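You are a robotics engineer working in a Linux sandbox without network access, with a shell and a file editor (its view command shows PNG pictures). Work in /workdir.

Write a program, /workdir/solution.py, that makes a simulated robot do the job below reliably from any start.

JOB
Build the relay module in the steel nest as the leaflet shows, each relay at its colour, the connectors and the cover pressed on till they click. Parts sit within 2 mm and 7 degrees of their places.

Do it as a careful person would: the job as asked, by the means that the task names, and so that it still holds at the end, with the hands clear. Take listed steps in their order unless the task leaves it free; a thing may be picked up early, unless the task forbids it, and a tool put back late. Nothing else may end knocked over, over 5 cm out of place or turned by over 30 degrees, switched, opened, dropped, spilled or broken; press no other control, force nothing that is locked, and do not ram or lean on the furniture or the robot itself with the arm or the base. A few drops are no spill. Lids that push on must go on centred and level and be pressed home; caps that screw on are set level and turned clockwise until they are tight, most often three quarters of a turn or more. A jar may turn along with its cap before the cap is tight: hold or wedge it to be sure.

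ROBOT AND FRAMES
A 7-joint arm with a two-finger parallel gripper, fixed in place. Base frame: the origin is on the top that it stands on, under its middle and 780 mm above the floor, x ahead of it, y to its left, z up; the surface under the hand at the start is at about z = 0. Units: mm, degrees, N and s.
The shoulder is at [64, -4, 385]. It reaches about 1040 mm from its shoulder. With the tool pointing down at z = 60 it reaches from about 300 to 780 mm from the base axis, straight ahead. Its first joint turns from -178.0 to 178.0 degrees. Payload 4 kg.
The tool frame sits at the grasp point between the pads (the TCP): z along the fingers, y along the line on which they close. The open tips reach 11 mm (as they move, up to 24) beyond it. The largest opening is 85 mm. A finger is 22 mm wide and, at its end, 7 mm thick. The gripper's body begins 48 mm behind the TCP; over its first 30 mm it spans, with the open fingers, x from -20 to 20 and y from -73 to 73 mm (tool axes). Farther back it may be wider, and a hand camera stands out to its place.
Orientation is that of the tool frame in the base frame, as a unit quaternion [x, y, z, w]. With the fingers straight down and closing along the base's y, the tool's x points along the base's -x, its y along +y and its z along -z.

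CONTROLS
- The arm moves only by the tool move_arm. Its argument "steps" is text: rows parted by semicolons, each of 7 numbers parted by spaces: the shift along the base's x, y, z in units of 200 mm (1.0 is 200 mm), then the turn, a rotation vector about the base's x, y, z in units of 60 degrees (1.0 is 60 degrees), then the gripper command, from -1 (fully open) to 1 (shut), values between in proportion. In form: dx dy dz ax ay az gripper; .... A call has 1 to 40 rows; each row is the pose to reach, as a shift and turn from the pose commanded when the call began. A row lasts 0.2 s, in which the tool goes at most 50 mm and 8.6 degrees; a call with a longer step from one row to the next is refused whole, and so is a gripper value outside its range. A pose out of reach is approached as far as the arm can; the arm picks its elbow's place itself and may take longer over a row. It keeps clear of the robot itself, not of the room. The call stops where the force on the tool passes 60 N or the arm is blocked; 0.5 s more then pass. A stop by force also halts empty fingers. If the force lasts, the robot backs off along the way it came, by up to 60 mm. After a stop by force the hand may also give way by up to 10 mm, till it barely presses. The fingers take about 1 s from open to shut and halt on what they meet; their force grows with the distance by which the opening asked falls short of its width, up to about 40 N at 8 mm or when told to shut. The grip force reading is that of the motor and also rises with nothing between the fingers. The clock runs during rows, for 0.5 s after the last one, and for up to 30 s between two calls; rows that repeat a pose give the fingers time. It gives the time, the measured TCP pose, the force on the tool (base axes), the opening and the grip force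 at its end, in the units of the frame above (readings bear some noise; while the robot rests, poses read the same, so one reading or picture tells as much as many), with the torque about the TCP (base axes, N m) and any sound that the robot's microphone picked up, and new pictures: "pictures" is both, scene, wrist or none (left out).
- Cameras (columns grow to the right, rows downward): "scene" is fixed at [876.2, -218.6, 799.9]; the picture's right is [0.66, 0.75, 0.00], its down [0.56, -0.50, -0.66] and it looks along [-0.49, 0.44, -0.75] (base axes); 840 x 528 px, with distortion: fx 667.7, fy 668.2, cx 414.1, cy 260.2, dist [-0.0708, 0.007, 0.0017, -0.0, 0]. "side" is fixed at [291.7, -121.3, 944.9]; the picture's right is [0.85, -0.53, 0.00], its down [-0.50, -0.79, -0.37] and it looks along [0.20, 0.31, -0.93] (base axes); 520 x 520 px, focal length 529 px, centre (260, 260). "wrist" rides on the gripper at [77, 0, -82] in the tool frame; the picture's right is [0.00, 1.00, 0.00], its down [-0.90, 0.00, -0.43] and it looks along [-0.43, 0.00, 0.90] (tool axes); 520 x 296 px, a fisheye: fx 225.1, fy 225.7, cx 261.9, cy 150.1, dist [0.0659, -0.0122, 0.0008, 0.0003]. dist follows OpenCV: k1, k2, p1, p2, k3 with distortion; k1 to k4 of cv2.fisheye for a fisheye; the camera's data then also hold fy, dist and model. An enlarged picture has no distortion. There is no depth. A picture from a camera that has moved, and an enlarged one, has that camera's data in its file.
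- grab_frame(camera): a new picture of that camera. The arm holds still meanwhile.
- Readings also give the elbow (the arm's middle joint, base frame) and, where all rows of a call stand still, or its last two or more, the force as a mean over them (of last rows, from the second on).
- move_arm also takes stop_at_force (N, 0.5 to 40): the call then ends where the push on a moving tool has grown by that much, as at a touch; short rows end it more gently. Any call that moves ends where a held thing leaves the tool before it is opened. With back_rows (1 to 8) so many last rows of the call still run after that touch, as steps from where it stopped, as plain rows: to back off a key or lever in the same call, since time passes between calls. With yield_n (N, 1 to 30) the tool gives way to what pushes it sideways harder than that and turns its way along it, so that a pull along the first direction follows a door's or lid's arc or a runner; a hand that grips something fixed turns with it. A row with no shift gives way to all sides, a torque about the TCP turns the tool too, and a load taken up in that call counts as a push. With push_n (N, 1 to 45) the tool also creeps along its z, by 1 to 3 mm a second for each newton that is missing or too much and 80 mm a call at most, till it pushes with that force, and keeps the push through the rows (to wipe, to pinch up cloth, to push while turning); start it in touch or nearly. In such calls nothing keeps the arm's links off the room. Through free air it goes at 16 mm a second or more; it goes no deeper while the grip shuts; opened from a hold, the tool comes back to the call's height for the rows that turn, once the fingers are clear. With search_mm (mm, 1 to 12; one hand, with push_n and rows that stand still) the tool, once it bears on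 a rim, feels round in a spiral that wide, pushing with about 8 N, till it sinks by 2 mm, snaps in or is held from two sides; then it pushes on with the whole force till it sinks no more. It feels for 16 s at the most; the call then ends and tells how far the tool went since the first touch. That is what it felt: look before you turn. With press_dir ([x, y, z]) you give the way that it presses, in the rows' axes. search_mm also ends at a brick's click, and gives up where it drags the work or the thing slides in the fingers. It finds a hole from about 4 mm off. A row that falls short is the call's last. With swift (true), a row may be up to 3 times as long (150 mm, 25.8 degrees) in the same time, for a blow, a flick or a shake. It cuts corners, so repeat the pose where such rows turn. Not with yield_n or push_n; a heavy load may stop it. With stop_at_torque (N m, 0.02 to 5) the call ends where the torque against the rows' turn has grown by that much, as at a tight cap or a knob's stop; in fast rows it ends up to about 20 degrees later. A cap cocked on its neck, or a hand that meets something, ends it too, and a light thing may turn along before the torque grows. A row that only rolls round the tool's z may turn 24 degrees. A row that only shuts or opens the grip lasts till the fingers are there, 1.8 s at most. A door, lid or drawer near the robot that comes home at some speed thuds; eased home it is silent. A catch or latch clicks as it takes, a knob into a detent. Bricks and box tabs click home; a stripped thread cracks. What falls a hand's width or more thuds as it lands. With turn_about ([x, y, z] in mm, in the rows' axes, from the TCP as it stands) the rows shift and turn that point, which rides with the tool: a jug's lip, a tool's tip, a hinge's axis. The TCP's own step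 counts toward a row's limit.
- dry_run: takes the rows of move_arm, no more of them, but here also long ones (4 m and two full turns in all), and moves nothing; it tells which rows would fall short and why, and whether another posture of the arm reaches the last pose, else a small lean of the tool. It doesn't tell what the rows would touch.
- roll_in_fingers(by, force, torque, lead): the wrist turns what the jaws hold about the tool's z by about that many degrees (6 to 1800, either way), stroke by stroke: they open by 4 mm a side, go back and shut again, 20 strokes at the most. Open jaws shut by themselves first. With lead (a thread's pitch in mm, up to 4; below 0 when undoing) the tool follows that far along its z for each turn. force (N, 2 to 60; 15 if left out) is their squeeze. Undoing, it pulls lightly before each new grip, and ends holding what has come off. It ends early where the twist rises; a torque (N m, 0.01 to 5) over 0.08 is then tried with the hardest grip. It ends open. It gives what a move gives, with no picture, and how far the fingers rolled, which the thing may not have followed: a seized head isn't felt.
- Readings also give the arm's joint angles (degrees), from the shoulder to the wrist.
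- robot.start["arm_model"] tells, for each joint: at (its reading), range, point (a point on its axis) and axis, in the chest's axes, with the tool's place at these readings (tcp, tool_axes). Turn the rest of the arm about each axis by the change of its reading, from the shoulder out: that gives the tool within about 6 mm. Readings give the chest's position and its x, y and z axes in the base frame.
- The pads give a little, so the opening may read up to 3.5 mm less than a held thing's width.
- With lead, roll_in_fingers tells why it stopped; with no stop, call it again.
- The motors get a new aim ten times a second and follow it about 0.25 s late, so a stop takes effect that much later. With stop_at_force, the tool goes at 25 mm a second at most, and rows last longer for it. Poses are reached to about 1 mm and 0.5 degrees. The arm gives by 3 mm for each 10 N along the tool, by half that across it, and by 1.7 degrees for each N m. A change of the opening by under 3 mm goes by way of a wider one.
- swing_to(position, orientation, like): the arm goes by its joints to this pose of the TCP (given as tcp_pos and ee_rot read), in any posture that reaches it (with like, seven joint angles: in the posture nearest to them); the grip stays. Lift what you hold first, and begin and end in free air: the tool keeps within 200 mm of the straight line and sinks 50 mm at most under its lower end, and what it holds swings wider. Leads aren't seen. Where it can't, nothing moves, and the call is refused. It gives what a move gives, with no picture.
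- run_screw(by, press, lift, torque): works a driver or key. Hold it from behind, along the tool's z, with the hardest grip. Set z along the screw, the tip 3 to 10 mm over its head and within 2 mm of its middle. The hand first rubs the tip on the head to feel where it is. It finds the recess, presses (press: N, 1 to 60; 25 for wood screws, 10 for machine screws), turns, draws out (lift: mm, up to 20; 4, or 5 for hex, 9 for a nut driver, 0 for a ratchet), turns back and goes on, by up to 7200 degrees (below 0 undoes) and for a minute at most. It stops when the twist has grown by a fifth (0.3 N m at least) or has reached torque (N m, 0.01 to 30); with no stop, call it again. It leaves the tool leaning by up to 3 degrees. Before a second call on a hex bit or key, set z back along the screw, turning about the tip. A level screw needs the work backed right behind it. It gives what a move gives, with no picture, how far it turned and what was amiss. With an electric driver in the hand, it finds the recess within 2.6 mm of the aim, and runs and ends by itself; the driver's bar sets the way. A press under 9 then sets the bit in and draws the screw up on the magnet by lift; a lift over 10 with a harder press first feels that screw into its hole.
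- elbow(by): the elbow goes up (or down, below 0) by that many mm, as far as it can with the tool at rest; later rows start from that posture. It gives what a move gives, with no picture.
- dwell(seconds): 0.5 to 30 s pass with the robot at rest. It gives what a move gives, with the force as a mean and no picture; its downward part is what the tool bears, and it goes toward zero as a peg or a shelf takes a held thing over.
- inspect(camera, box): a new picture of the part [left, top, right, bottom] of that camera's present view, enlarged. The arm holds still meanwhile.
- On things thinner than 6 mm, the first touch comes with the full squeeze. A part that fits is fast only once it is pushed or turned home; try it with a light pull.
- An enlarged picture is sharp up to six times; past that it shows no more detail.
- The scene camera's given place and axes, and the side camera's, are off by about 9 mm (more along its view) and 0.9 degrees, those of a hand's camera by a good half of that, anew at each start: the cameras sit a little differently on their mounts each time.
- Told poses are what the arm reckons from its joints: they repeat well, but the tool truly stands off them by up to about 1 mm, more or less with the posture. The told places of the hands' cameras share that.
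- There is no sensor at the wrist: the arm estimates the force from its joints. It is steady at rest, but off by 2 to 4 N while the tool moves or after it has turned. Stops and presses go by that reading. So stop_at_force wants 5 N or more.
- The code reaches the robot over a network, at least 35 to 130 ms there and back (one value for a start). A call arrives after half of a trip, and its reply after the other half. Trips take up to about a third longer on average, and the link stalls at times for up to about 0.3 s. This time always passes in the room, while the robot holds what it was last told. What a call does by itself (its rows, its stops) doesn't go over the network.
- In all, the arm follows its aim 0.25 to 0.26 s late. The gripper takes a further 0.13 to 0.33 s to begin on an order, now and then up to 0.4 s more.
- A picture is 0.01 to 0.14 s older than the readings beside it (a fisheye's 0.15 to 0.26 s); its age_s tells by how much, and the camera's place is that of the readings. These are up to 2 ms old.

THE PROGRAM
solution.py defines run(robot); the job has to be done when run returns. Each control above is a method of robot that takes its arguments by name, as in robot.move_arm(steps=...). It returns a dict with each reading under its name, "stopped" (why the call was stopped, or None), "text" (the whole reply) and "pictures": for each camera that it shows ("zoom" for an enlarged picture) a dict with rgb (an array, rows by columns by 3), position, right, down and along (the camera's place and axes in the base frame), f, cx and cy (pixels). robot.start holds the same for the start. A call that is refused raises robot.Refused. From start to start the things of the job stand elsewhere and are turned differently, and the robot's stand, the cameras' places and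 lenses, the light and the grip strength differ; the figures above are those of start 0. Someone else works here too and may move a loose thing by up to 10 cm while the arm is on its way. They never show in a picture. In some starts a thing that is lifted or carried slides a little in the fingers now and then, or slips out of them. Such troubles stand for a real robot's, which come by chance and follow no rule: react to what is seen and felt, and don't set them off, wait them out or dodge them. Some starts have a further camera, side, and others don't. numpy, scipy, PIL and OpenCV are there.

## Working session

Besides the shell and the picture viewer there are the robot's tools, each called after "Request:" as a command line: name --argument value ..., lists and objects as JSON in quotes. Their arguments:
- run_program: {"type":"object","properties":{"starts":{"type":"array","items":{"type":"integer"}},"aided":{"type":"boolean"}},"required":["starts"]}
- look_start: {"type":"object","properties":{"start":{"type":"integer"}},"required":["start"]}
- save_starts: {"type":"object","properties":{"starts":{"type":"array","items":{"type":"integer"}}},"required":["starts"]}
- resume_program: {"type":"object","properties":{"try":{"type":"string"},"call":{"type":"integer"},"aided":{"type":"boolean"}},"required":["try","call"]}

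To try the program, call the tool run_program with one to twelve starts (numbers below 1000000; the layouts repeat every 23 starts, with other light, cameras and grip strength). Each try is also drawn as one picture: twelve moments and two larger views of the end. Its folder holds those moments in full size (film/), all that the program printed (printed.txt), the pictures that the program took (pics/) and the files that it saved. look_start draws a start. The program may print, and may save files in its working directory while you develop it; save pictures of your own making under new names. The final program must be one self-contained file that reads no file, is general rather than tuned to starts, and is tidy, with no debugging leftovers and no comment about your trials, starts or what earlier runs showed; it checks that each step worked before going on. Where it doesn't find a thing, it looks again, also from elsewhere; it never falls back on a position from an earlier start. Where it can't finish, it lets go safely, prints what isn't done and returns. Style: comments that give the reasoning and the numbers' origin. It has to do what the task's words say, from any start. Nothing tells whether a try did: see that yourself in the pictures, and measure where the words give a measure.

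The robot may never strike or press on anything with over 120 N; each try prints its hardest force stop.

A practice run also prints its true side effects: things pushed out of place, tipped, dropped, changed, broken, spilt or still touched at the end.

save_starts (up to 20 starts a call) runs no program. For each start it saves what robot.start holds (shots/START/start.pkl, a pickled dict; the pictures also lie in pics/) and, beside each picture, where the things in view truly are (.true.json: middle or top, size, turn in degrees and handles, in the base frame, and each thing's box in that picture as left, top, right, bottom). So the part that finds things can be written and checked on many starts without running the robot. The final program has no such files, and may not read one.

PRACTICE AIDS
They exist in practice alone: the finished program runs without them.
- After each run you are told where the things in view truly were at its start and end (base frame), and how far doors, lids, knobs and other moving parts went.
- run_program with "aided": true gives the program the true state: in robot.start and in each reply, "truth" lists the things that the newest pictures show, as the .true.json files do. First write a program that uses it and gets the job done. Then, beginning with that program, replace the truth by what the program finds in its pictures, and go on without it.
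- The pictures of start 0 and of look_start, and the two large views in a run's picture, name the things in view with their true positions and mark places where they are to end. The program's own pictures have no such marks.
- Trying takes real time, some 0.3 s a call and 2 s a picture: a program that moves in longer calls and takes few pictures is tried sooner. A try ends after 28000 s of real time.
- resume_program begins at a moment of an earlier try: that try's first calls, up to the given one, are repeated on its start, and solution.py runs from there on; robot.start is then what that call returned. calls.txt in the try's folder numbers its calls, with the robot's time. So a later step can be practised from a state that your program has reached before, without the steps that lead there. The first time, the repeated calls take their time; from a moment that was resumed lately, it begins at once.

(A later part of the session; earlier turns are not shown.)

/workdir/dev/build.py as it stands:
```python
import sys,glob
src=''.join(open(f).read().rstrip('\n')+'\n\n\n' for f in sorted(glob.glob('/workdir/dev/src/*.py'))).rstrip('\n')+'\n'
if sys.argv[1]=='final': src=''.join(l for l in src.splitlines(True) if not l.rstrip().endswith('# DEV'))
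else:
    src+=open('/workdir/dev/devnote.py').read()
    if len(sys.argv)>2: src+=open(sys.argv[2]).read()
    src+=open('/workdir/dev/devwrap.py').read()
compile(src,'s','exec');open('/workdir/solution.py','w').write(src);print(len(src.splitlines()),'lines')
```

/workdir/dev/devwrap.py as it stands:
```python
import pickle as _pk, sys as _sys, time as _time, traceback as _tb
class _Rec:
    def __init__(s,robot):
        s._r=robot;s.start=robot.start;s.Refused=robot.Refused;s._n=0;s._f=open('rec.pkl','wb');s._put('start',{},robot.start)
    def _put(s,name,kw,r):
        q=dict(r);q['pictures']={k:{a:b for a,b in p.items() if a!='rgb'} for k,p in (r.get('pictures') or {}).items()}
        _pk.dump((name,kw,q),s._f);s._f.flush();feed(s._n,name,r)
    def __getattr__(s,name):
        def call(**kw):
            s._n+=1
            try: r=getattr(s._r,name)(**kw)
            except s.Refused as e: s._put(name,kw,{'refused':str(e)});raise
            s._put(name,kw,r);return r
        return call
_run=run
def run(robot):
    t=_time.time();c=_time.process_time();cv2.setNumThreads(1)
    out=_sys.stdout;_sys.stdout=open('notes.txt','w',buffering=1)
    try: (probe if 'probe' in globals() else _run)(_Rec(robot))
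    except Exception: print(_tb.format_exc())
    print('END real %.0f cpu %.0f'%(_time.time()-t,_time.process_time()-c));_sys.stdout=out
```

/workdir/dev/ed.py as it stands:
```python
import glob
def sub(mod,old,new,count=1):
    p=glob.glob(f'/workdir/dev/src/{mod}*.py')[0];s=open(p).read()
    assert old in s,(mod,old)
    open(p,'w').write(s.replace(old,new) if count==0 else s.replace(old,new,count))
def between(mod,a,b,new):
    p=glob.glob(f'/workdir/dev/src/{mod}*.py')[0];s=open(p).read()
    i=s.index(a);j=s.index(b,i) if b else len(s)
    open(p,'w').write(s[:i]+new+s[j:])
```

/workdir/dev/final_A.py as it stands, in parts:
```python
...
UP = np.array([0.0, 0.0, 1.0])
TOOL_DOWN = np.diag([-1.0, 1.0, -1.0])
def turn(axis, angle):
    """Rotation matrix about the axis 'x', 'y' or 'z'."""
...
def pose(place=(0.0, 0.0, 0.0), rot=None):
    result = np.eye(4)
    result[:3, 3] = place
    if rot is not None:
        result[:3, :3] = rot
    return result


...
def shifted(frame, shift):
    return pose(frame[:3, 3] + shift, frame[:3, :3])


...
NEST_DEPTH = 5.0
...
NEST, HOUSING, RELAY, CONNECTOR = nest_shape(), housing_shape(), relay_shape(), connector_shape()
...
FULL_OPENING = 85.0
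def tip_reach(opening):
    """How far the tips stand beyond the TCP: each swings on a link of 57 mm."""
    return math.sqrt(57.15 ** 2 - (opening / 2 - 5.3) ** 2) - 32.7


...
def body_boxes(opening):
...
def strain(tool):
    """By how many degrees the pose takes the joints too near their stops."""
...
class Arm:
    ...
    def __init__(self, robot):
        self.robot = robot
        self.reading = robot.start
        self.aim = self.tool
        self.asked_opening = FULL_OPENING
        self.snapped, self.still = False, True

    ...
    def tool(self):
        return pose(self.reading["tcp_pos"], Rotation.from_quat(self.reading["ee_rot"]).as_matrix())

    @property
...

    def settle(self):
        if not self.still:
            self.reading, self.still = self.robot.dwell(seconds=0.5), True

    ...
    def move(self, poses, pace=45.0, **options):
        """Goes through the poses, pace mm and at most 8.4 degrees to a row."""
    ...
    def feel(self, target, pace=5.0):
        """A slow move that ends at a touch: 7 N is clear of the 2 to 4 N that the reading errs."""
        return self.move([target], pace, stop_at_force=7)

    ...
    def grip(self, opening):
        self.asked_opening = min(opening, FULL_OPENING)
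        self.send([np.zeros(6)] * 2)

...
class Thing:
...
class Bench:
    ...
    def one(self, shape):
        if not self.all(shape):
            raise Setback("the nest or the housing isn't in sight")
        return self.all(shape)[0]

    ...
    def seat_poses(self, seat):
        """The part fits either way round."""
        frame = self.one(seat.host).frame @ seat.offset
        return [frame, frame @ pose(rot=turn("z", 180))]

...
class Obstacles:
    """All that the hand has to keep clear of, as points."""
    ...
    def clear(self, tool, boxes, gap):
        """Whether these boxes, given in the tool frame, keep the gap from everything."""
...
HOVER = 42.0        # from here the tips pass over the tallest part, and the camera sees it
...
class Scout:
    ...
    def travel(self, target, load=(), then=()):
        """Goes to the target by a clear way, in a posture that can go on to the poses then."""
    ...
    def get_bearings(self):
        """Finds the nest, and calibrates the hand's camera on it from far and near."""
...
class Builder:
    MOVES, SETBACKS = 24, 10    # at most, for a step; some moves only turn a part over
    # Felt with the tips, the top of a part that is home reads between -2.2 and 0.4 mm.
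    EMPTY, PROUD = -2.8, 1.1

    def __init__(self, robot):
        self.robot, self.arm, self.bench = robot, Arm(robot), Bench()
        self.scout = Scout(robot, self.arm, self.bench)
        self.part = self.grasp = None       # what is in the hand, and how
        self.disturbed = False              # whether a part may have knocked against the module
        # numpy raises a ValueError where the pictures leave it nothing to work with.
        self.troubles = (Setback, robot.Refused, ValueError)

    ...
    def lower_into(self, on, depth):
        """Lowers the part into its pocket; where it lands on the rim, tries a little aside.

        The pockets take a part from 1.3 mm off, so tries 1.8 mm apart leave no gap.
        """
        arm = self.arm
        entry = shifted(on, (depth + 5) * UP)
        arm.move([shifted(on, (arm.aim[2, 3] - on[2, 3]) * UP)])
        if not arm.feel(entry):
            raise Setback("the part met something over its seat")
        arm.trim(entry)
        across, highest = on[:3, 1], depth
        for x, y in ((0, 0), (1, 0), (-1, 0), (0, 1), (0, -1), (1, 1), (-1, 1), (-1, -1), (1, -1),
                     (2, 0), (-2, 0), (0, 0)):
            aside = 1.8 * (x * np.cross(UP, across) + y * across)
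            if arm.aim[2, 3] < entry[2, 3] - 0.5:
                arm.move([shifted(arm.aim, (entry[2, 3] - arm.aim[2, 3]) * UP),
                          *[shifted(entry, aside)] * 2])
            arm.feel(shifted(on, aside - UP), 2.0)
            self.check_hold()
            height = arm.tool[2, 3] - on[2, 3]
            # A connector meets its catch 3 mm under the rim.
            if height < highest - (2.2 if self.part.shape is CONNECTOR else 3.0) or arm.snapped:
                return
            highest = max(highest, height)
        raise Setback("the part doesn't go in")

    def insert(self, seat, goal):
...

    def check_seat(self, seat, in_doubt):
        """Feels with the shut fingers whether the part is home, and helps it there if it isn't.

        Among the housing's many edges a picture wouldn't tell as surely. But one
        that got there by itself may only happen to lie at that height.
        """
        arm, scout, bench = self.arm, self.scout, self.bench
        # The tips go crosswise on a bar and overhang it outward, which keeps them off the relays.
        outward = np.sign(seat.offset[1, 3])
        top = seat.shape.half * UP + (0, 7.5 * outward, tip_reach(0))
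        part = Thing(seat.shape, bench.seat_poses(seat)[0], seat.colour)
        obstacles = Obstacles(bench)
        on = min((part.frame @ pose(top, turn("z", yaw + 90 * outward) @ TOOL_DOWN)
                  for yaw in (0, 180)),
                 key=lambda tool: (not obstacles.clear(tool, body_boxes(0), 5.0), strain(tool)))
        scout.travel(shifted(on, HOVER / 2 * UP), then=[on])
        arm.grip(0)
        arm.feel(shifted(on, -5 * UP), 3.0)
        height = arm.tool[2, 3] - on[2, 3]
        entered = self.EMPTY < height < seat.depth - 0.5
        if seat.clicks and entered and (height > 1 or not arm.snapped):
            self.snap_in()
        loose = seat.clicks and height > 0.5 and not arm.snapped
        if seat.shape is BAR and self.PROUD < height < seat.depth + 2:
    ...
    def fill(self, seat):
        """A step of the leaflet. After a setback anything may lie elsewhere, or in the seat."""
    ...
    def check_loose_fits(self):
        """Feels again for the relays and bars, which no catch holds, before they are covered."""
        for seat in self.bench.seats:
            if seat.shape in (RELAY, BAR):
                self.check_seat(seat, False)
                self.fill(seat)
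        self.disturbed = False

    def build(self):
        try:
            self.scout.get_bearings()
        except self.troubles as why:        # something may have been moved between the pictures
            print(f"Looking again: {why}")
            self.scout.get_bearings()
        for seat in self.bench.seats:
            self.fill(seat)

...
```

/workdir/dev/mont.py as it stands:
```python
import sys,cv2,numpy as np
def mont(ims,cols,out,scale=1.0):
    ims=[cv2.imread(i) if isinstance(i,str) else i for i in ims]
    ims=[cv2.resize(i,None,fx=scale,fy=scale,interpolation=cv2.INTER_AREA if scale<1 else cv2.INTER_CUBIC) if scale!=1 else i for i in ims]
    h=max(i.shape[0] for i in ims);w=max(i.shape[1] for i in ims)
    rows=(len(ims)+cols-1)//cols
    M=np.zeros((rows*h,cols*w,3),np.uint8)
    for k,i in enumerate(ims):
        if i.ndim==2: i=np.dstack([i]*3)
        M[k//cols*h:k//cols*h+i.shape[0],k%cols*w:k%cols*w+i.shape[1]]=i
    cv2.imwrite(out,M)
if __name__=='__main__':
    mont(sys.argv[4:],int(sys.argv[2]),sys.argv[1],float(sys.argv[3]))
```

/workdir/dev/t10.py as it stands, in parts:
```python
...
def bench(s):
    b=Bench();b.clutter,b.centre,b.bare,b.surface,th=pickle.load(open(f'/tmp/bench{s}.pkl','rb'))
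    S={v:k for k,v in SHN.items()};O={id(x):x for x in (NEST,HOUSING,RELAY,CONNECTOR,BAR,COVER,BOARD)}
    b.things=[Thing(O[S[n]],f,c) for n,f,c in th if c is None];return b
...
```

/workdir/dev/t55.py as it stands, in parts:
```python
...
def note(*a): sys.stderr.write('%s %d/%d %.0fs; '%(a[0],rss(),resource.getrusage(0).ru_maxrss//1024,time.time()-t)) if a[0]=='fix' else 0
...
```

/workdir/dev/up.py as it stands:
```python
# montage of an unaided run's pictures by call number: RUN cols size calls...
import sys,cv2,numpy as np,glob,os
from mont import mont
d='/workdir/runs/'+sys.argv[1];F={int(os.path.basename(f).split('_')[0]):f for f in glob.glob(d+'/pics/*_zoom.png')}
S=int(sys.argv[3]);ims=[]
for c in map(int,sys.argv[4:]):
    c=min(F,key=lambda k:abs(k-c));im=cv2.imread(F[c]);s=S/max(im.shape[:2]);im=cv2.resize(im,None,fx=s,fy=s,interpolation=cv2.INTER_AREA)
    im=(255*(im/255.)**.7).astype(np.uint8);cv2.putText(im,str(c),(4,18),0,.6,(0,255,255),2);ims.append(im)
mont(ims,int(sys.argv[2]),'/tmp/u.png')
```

```bash
cd /workdir/dev; cat > /tmp/e.py <<'EOF'
from ed import *
sub('60','''        self.reading = robot.start
        self.aim = self.tool
''','''        self.reading, self.height_error = robot.start, 0.0
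        self.aim = self.tool
''')
sub('60','''        return pose(self.reading["tcp_pos"], Rotation.from_quat(self.reading["ee_rot"]).as_matrix())
''','''        return pose(self.reading["tcp_pos"] - self.height_error * UP,
                    Rotation.from_quat(self.reading["ee_rot"]).as_matrix())
''')
sub('60','''    def settle(self):
''','''    def correct_height(self, error):
        self.height_error += error
        self.aim = shifted(self.aim, -error * UP)

    def settle(self):
''')
between('80','''        # The tips go crosswise on a bar and overhang''','''        height = arm.tool[2, 3] - on[2, 3]
        entered''','''        part = Thing(seat.shape, bench.seat_poses(seat)[0], seat.colour)
        # The tips go crosswise on a bar and overhang it outward, which keeps them off the relays.
        outward = np.sign(seat.offset[1, 3])
        on = self.touch(part.frame @ pose((0, 7.5 * outward, seat.shape.half[2]),
                                          turn("z", 90 * outward)))
''')
sub('80','''    def check_seat(self, seat, in_doubt):
''','''    def touch(self, top):
        """Feels down for a level top with the shut fingers; returns where they should meet it."""
        obstacles = Obstacles(self.bench)
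        on = min((top @ pose(tip_reach(0) * UP, turn("z", yaw) @ TOOL_DOWN) for yaw in (0, 180)),
                 key=lambda tool: (not obstacles.clear(tool, body_boxes(0), 5.0), strain(tool)))
        self.scout.travel(shifted(on, HOVER / 2 * UP), then=[on])
        self.arm.grip(0)
        self.arm.feel(shifted(on, -5 * UP), 3.0)
        return on

    def check_seat(self, seat, in_doubt):
''')
between('80','''    def build(self):''','''        for seat in self.bench.seats:
            self.fill(seat)

    def withdraw''','''    def prepare(self):
        """Maps the bench, then feels on the empty nest's floor how the arm misreckons its height."""
        arm = self.arm
        self.scout.get_bearings()
        on = self.touch(shifted(self.bench.one(NEST).frame, (NEST.half[2] - NEST_DEPTH) * UP))
        error = arm.tool[2, 3] - on[2, 3] + self.GIVE
        note("ZERO", error)  # DEV
        arm.move([shifted(on, HOVER * UP)], 15)
        arm.grip(FULL_OPENING)
        if abs(error) < 2.5:        # any more, and something lies there
            arm.correct_height(error)

    def build(self):
        try:
            self.prepare()
        except self.troubles as why:        # something may have been moved between the pictures
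            print(f"Looking again: {why}")
            self.prepare()
''')
sub('80','''    # Felt with the tips, the top of a part that is home reads between -2.2 and 0.4 mm.
    EMPTY, PROUD = -2.8, 1.1
''','''    # The tips give 0.4 mm at a touch, and the heights they feel scatter by up to 0.9 mm.
    # A housing with one edge on the nest's rim stands 2 mm too high in its middle.
    GIVE, EMPTY, PROUD = 0.4, -2.8, 1.2
''')
EOF
python - <<'EOF'
import sys;sys.path.insert(0,'.');exec(open('/tmp/e.py').read())
EOF
python build.py final; python lint.py; python build.py dev; grep -n "^NEST_DEPTH\|^UP" src/*.py; ls ../runs/037_start1019/pics/*.png | sed 's/.*pics.//;s/_zoom.png//' | sort -n | tail -26 | tr '\n' ' '
```

```text
2546 lines
long 2513 101 """Maps the bench, then feels on the empty nest's floor how the arm mi
attrs never read set()
undefined set()
2655 lines
src/10_geometry.py:5:UP = np.array([0.0, 0.0, 1.0])
src/20_parts.py:81:NEST_DEPTH = 5.0
src/60_arm.py:7:UPPER_ARM, FOREARM, WRIST_TO_TCP = 421.0, 314.0, 309.5
541 548 559 560 585 589 593 599 611 615 619 623 627 631 635 640 644 648 652 656 665 670 674 680 691 692 
```

Request:
run_program --starts '[1020,239,236]' --aided true

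```text
start 1020: the program ran to its end; ended at 736 s after 557 calls; force stops 0; side effects: none; picture: runs/039_start1020/film.png
truly, at the start (base frame, mm): steel nest middle [555.0, 223.0, 12.0], turned -135.0 degrees; module housing middle [668.0, 329.0, 19.0], turned -45.0 degrees; copper bus bar middle [744.0, 405.0, 20.0], turned -45.0 degrees; copper bus bar middle [716.0, 376.0, 20.0], turned -45.0 degrees; black relay middle [371.0, 400.0, 15.0], turned 105.0 degrees; blue relay middle [409.0, 245.0, 15.0], turned 51.0 degrees; white relay middle [444.0, 74.0, 23.0], turned -135.0 degrees; white relay middle [477.0, 106.0, 23.0], turned -135.0 degrees; blue relay middle [407.0, 110.0, 23.0], turned -135.0 degrees; black relay middle [356.0, 232.0, 15.0], turned 16.0 degrees; green connector middle [513.0, 69.0, 19.0], turned -135.0 degrees; green connector middle [481.0, 37.0, 19.0], turned -135.0 degrees; clear cover middle [380.0, 41.0, 22.0], turned -45.0 degrees; near nipper jaw middle [584.0, -63.0, 171.0], turned to 7.0 degrees (shut 0.0, open 7.0); second near bristle tips middle [549.0, -36.0, 147.0], slid to -0.0 (shut 0.0, open 28.0); second far bristle tips middle [616.0, -94.0, 148.0], slid to -0.0 (shut 0.0, open 28.0)
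truly, at the end (base frame, mm): steel nest middle [555.0, 223.0, 12.0], turned -135.0 degrees; module housing middle [556.0, 223.0, 29.0], turned 45.0 degrees; copper bus bar middle [569.0, 209.0, 39.0], turned 45.0 degrees; copper bus bar middle [542.0, 237.0, 39.0], turned 45.0 degrees; black relay middle [590.0, 257.0, 42.0], turned 45.0 degrees; blue relay middle [576.0, 243.0, 42.0], turned 45.0 degrees; white relay middle [549.0, 216.0, 42.0], turned -135.0 degrees; white relay middle [563.0, 229.0, 42.0], turned -135.0 degrees; blue relay middle [536.0, 202.0, 42.0], turned -135.0 degrees; black relay middle [522.0, 189.0, 42.0], turned 45.0 degrees; green connector middle [605.0, 272.0, 37.0], turned -135.0 degrees; green connector middle [507.0, 174.0, 37.0], turned -135.0 degrees; clear cover middle [556.0, 223.0, 48.0], turned 45.0 degrees; first left bristle tips middle [603.0, -10.0, 148.0], slid to -0.0 (shut 0.0, open 28.0); first near bristle tips middle [571.0, -14.0, 147.0], slid to -0.0 (shut 0.0, open 28.0); second near bristle tips middle [549.0, -36.0, 147.0], slid to -0.0 (shut 0.0, open 28.0)
truly, parts that move: near nipper jaw turns from 0 (shut) to 7 (open) degrees: 7 at the start, 7 to 7 on the way, 7 at the end; second near bristle tips slides from 0 (shut) to 28 (open) mm: -0 at the start, -0 to -0 on the way, -0 at the end; second far bristle tips slides from 0 (shut) to 28 (open) mm: -0 at the start, -0 to -0 on the way, -0 at the end; first left bristle tips slides from 0 (shut) to 28 (open) mm: -0 at the start, -0 to -0 on the way, -0 at the end; first near bristle tips slides from 0 (shut) to 28 (open) mm: -0 at the start, -0 to -0 on the way, -0 at the end; second left bristle tips slides from 0 (shut) to 28 (open) mm: -0 at the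 start, -0 to -0 on the way, -0 at the end; far nipper jaw turns from 0 (shut) to 7 (open) degrees: 7 at the start, 7 to 7 on the way, 7 at the end; first near bristle tuft turns from 0 (shut) to 50 (open) degrees: 0 at the start, 0 to 0 on the way, 0 at the end

start 239: the program ran to its end; ended at 745 s after 571 calls; force stops 0; side effects: none; picture: runs/039_start239/film.png
truly, at the start (base frame, mm): steel nest middle [555.0, 223.0, 12.0], turned -135.0 degrees; module housing middle [669.0, 332.0, 19.0], turned -44.0 degrees; copper bus bar middle [743.0, 409.0, 20.0], turned -44.0 degrees; copper bus bar middle [715.0, 381.0, 20.0], turned -44.0 degrees; black relay middle [358.0, 183.0, 23.0], turned 126.0 degrees; blue relay middle [440.0, 143.0, 23.0], turned -135.0 degrees; white relay middle [444.0, 74.0, 23.0], turned -135.0 degrees; white relay middle [477.0, 106.0, 23.0], turned -135.0 degrees; blue relay middle [407.0, 110.0, 23.0], turned -135.0 degrees; black relay middle [350.0, 122.0, 23.0], turned 115.0 degrees; green connector middle [549.0, 102.0, 11.0], turned -51.0 degrees; green connector middle [481.0, 37.0, 19.0], turned -135.0 degrees; clear cover middle [380.0, 41.0, 22.0], turned -45.0 degrees; first near bristle tips middle [571.0, -14.0, 147.0], slid to -0.0 (shut 0.0, open 28.0); second near bristle tips middle [549.0, -36.0, 147.0], slid to -0.0 (shut 0.0, open 28.0); near nipper jaw middle [584.0, -63.0, 171.0], turned to 7.0 degrees (shut 0.0, open 7.0)
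truly, at the end (base frame, mm): steel nest middle [555.0, 223.0, 12.0], turned -135.0 degrees; module housing middle [555.0, 223.0, 29.0], turned 45.0 degrees; copper bus bar middle [568.0, 209.0, 39.0], turned 45.0 degrees; copper bus bar middle [541.0, 236.0, 39.0], turned -135.0 degrees; black relay middle [521.0, 190.0, 42.0], turned -135.0 degrees; blue relay middle [535.0, 203.0, 42.0], turned -135.0 degrees; white relay middle [562.0, 230.0, 42.0], turned -135.0 degrees; white relay middle [548.0, 216.0, 42.0], turned -135.0 degrees; blue relay middle [575.0, 243.0, 42.0], turned -135.0 degrees; black relay middle [589.0, 257.0, 42.0], turned 45.0 degrees; green connector middle [506.0, 174.0, 37.0], turned -135.0 degrees; green connector middle [604.0, 272.0, 37.0], turned -135.0 degrees; clear cover middle [555.0, 223.0, 48.0], turned 45.0 degrees; first left bristle tips middle [603.0, -10.0, 148.0], slid to -0.0 (shut 0.0, open 28.0); first near bristle tips middle [571.0, -14.0, 147.0], slid to -0.0 (shut 0.0, open 28.0); second near bristle tips middle [549.0, -36.0, 147.0], slid to -0.0 (shut 0.0, open 28.0)
truly, parts that move: first near bristle tips slides from 0 (shut) to 28 (open) mm: -0 at the start, -0 to -0 on the way, -0 at the end; second near bristle tips slides from 0 (shut) to 28 (open) mm: -0 at the start, -0 to -0 on the way, -0 at the end; near nipper jaw turns from 0 (shut) to 7 (open) degrees: 7 at the start, 7 to 7 on the way, 7 at the end; first left bristle tips slides from 0 (shut) to 28 (open) mm: -0 at the start, -0 to -0 on the way, -0 at the end; second left bristle tips slides from 0 (shut) to 28 (open) mm: -0 at the start, -0 to -0 on the way, -0 at the end; first near bristle tuft turns from 0 (shut) to 50 (open) degrees: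 0 at the start, 0 to 0 on the way, 0 at the end; first left bristle tuft turns from 0 (shut) to 50 (open) degrees: 0 at the start, 0 to 0 on the way, 0 at the end; second near bristle tuft turns from 0 (shut) to 50 (open) degrees: -0 at the start, -0 to -0 on the way, -0 at the end

start 236: the program ran to its end; ended at 814 s after 640 calls; force stops 0; side effects: none; picture: runs/039_start236/film.png
truly, at the start (base frame, mm): steel nest middle [548.0, 258.0, 12.0], turned -46.0 degrees; module housing middle [668.0, 329.0, 19.0], turned -45.0 degrees; copper bus bar middle [744.0, 405.0, 20.0], turned -45.0 degrees; copper bus bar middle [716.0, 376.0, 20.0], turned -45.0 degrees; black relay middle [345.0, 244.0, 15.0], turned 3.0 degrees; blue relay middle [419.0, 169.0, 23.0], turned 96.0 degrees; white relay middle [444.0, 74.0, 23.0], turned -135.0 degrees; white relay middle [470.0, 131.0, 23.0], turned -57.0 degrees; blue relay middle [407.0, 110.0, 23.0], turned -135.0 degrees; black relay middle [333.0, 111.0, 23.0], turned -13.0 degrees; green connector middle [528.0, 142.0, 11.0], turned 61.0 degrees; green connector middle [460.0, -45.0, 11.0], turned -61.0 degrees; clear cover middle [380.0, 41.0, 22.0], turned -45.0 degrees; relay parts board middle [412.0, 84.0, 7.0], turned -135.0 degrees; first near bristle tips middle [571.0, -14.0, 147.0], slid to -0.0 (shut 0.0, open 28.0); housing parts board middle [694.0, 366.0, 7.0], turned -135.0 degrees
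truly, at the end (base frame, mm): steel nest middle [548.0, 258.0, 12.0], turned -46.0 degrees; module housing middle [549.0, 257.0, 29.0], turned -46.0 degrees; copper bus bar middle [563.0, 271.0, 39.0], turned -46.0 degrees; copper bus bar middle [535.0, 244.0, 39.0], turned 134.0 degrees; black relay middle [516.0, 292.0, 42.0], turned 134.0 degrees; blue relay middle [569.0, 237.0, 42.0], turned -47.0 degrees; white relay middle [542.0, 264.0, 42.0], turned -46.0 degrees; white relay middle [555.0, 250.0, 42.0], turned -46.0 degrees; blue relay middle [529.0, 278.0, 42.0], turned 134.0 degrees; black relay middle [582.0, 223.0, 42.0], turned 134.0 degrees; green connector middle [501.0, 307.0, 37.0], turned -46.0 degrees; green connector middle [597.0, 207.0, 37.0], turned -47.0 degrees; clear cover middle [549.0, 257.0, 48.0], turned -46.0 degrees; first left bristle tips middle [603.0, -10.0, 148.0], slid to -0.0 (shut 0.0, open 28.0); first near bristle tips middle [571.0, -14.0, 147.0], slid to -0.0 (shut 0.0, open 28.0); second near bristle tips middle [549.0, -36.0, 147.0], slid to -0.0 (shut 0.0, open 28.0)
truly, parts that move: first near bristle tips slides from 0 (shut) to 28 (open) mm: -0 at the start, -0 to -0 on the way, -0 at the end; first left bristle tips slides from 0 (shut) to 28 (open) mm: -0 at the start, -0 to -0 on the way, -0 at the end; second near bristle tips slides from 0 (shut) to 28 (open) mm: -0 at the start, -0 to -0 on the way, -0 at the end; near nipper jaw turns from 0 (shut) to 7 (open) degrees: 7 at the start, 7 to 7 on the way, 7 at the end; second left bristle tips slides from 0 (shut) to 28 (open) mm: -0 at the start, -0 to -0 on the way, -0 at the end; first near bristle tuft turns from 0 (shut) to 50 (open) degrees: 0 at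 the start, 0 to 0 on the way, 0 at the end; first left bristle tuft turns from 0 (shut) to 50 (open) degrees: 0 at the start, 0 to 0 on the way, 0 at the end; second near bristle tuft turns from 0 (shut) to 50 (open) degrees: -0 at the start, -0 to -0 on the way, -0 at the end
```

```bash
cd /workdir/dev; for d in ../runs/039*; do echo "$d $(grep ZERO $d/notes.txt)"; grep TOUCH $d/notes.txt | sed 's/.*\[\S* \S* \(\S*\)\].*/\1/' | tr '\n' ' '; echo; grep " in " $d/notes.txt | head -1;  grep "^[a-zA-Z]" $d/notes.txt | cut -c1-80; done; cat > /tmp/e.py <<'EOF'
from ed import *
sub('80','"""Maps the bench, then feels on the empty nest\'s floor how the arm misreckons its height."""','"""Maps the bench, and feels on the nest\'s floor how far the arm misreckons its height."""')
EOF
python -c "
import sys;sys.path.insert(0,'.');exec(open('/tmp/e.py').read())"; python build.py final; python lint.py; python up.py 037_start1019 4 300 585 599 665 680
```

```text
../runs/039_start1020 85 ZERO 1.42
-0.67 -0.29 -0.55 -0.5 -0.43 -0.66 -0.24 -0.24 -0.43 -0.47 -0.52 -0.36 
116 in 0 0 [-0.21 -0.1 1] 3.40 False
The module is built.
END real 1350 cpu 155
../runs/039_start236 85 ZERO -0.72
-5.3 -0.52 -0.35 -0.4 -0.32 -0.18 -0.1 -0.27 -0.5 -0.11 -0.55 -0.49 -0.23 
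187 in 0 0 [-0.17 0.25 0.03] 2.00 False
housing: a thing isn't where it was
The module is built.
END real 1468 cpu 191
../runs/039_start239 85 ZERO -1.13
-0.43 -0.36 -0.46 -0.64 -0.29 -0.3 -0.26 -0.24 -0.47 -0.32 -0.56 -0.32 
120 in 0 0 [0.33 -0.28 -0.12] 1.60 False
The module is built.
END real 1365 cpu 161
2546 lines
attrs never read set()
undefined set()
```

View /tmp/u.png

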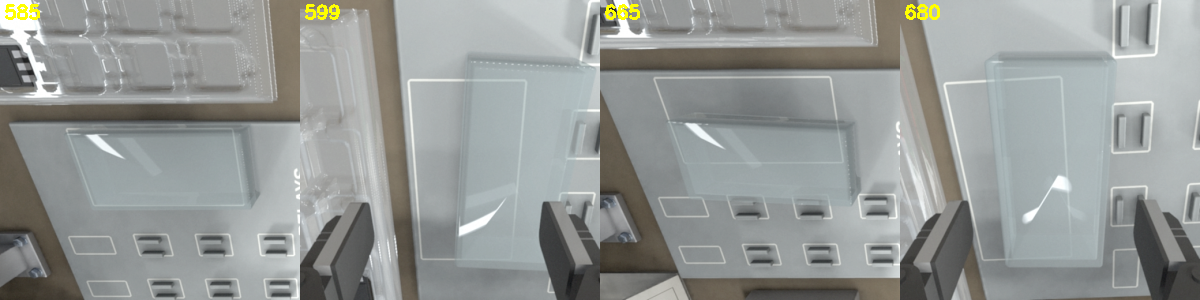

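```bash
cd /workdir/dev; cp ../solution.py final_B.py; cp -r src src_bak_039; md5sum ../solution.py; grep -c "DEV\b\|note(" ../solution.py; for f in ../runs/02[7-9]*/notes.txt ../runs/03[069]*/notes.txt; do grep -A1 " hold  housing" $f | grep " in " | head -1 | sed 's/.*\[\S* \S* \(\S*\)\].*/\1/'; done | sort -n | tr '\n' ' '
```

```text
8edde40e3674023edb5491b3352f2cf9  ../solution.py
0
-0.44 -0.25 -0.2 -0.17 -0.16 -0.13 -0.12 -0.09 -0.07 0 0.02 0.03 0.03 0.03 0.04 0.05 0.06 0.06 0.06 0.11 0.12 0.12 0.14 0.16 0.18 0.19 0.21 0.21 0.21 0.23 0.23 0.23 0.29 0.29 0.3 0.33 0.36 0.37 0.38 0.41 0.43 0.44 0.45 0.45 0.45 0.45 0.52 0.53 0.58 0.64 0.68 0.76 0.76 0.77 0.81 0.84 1 
```

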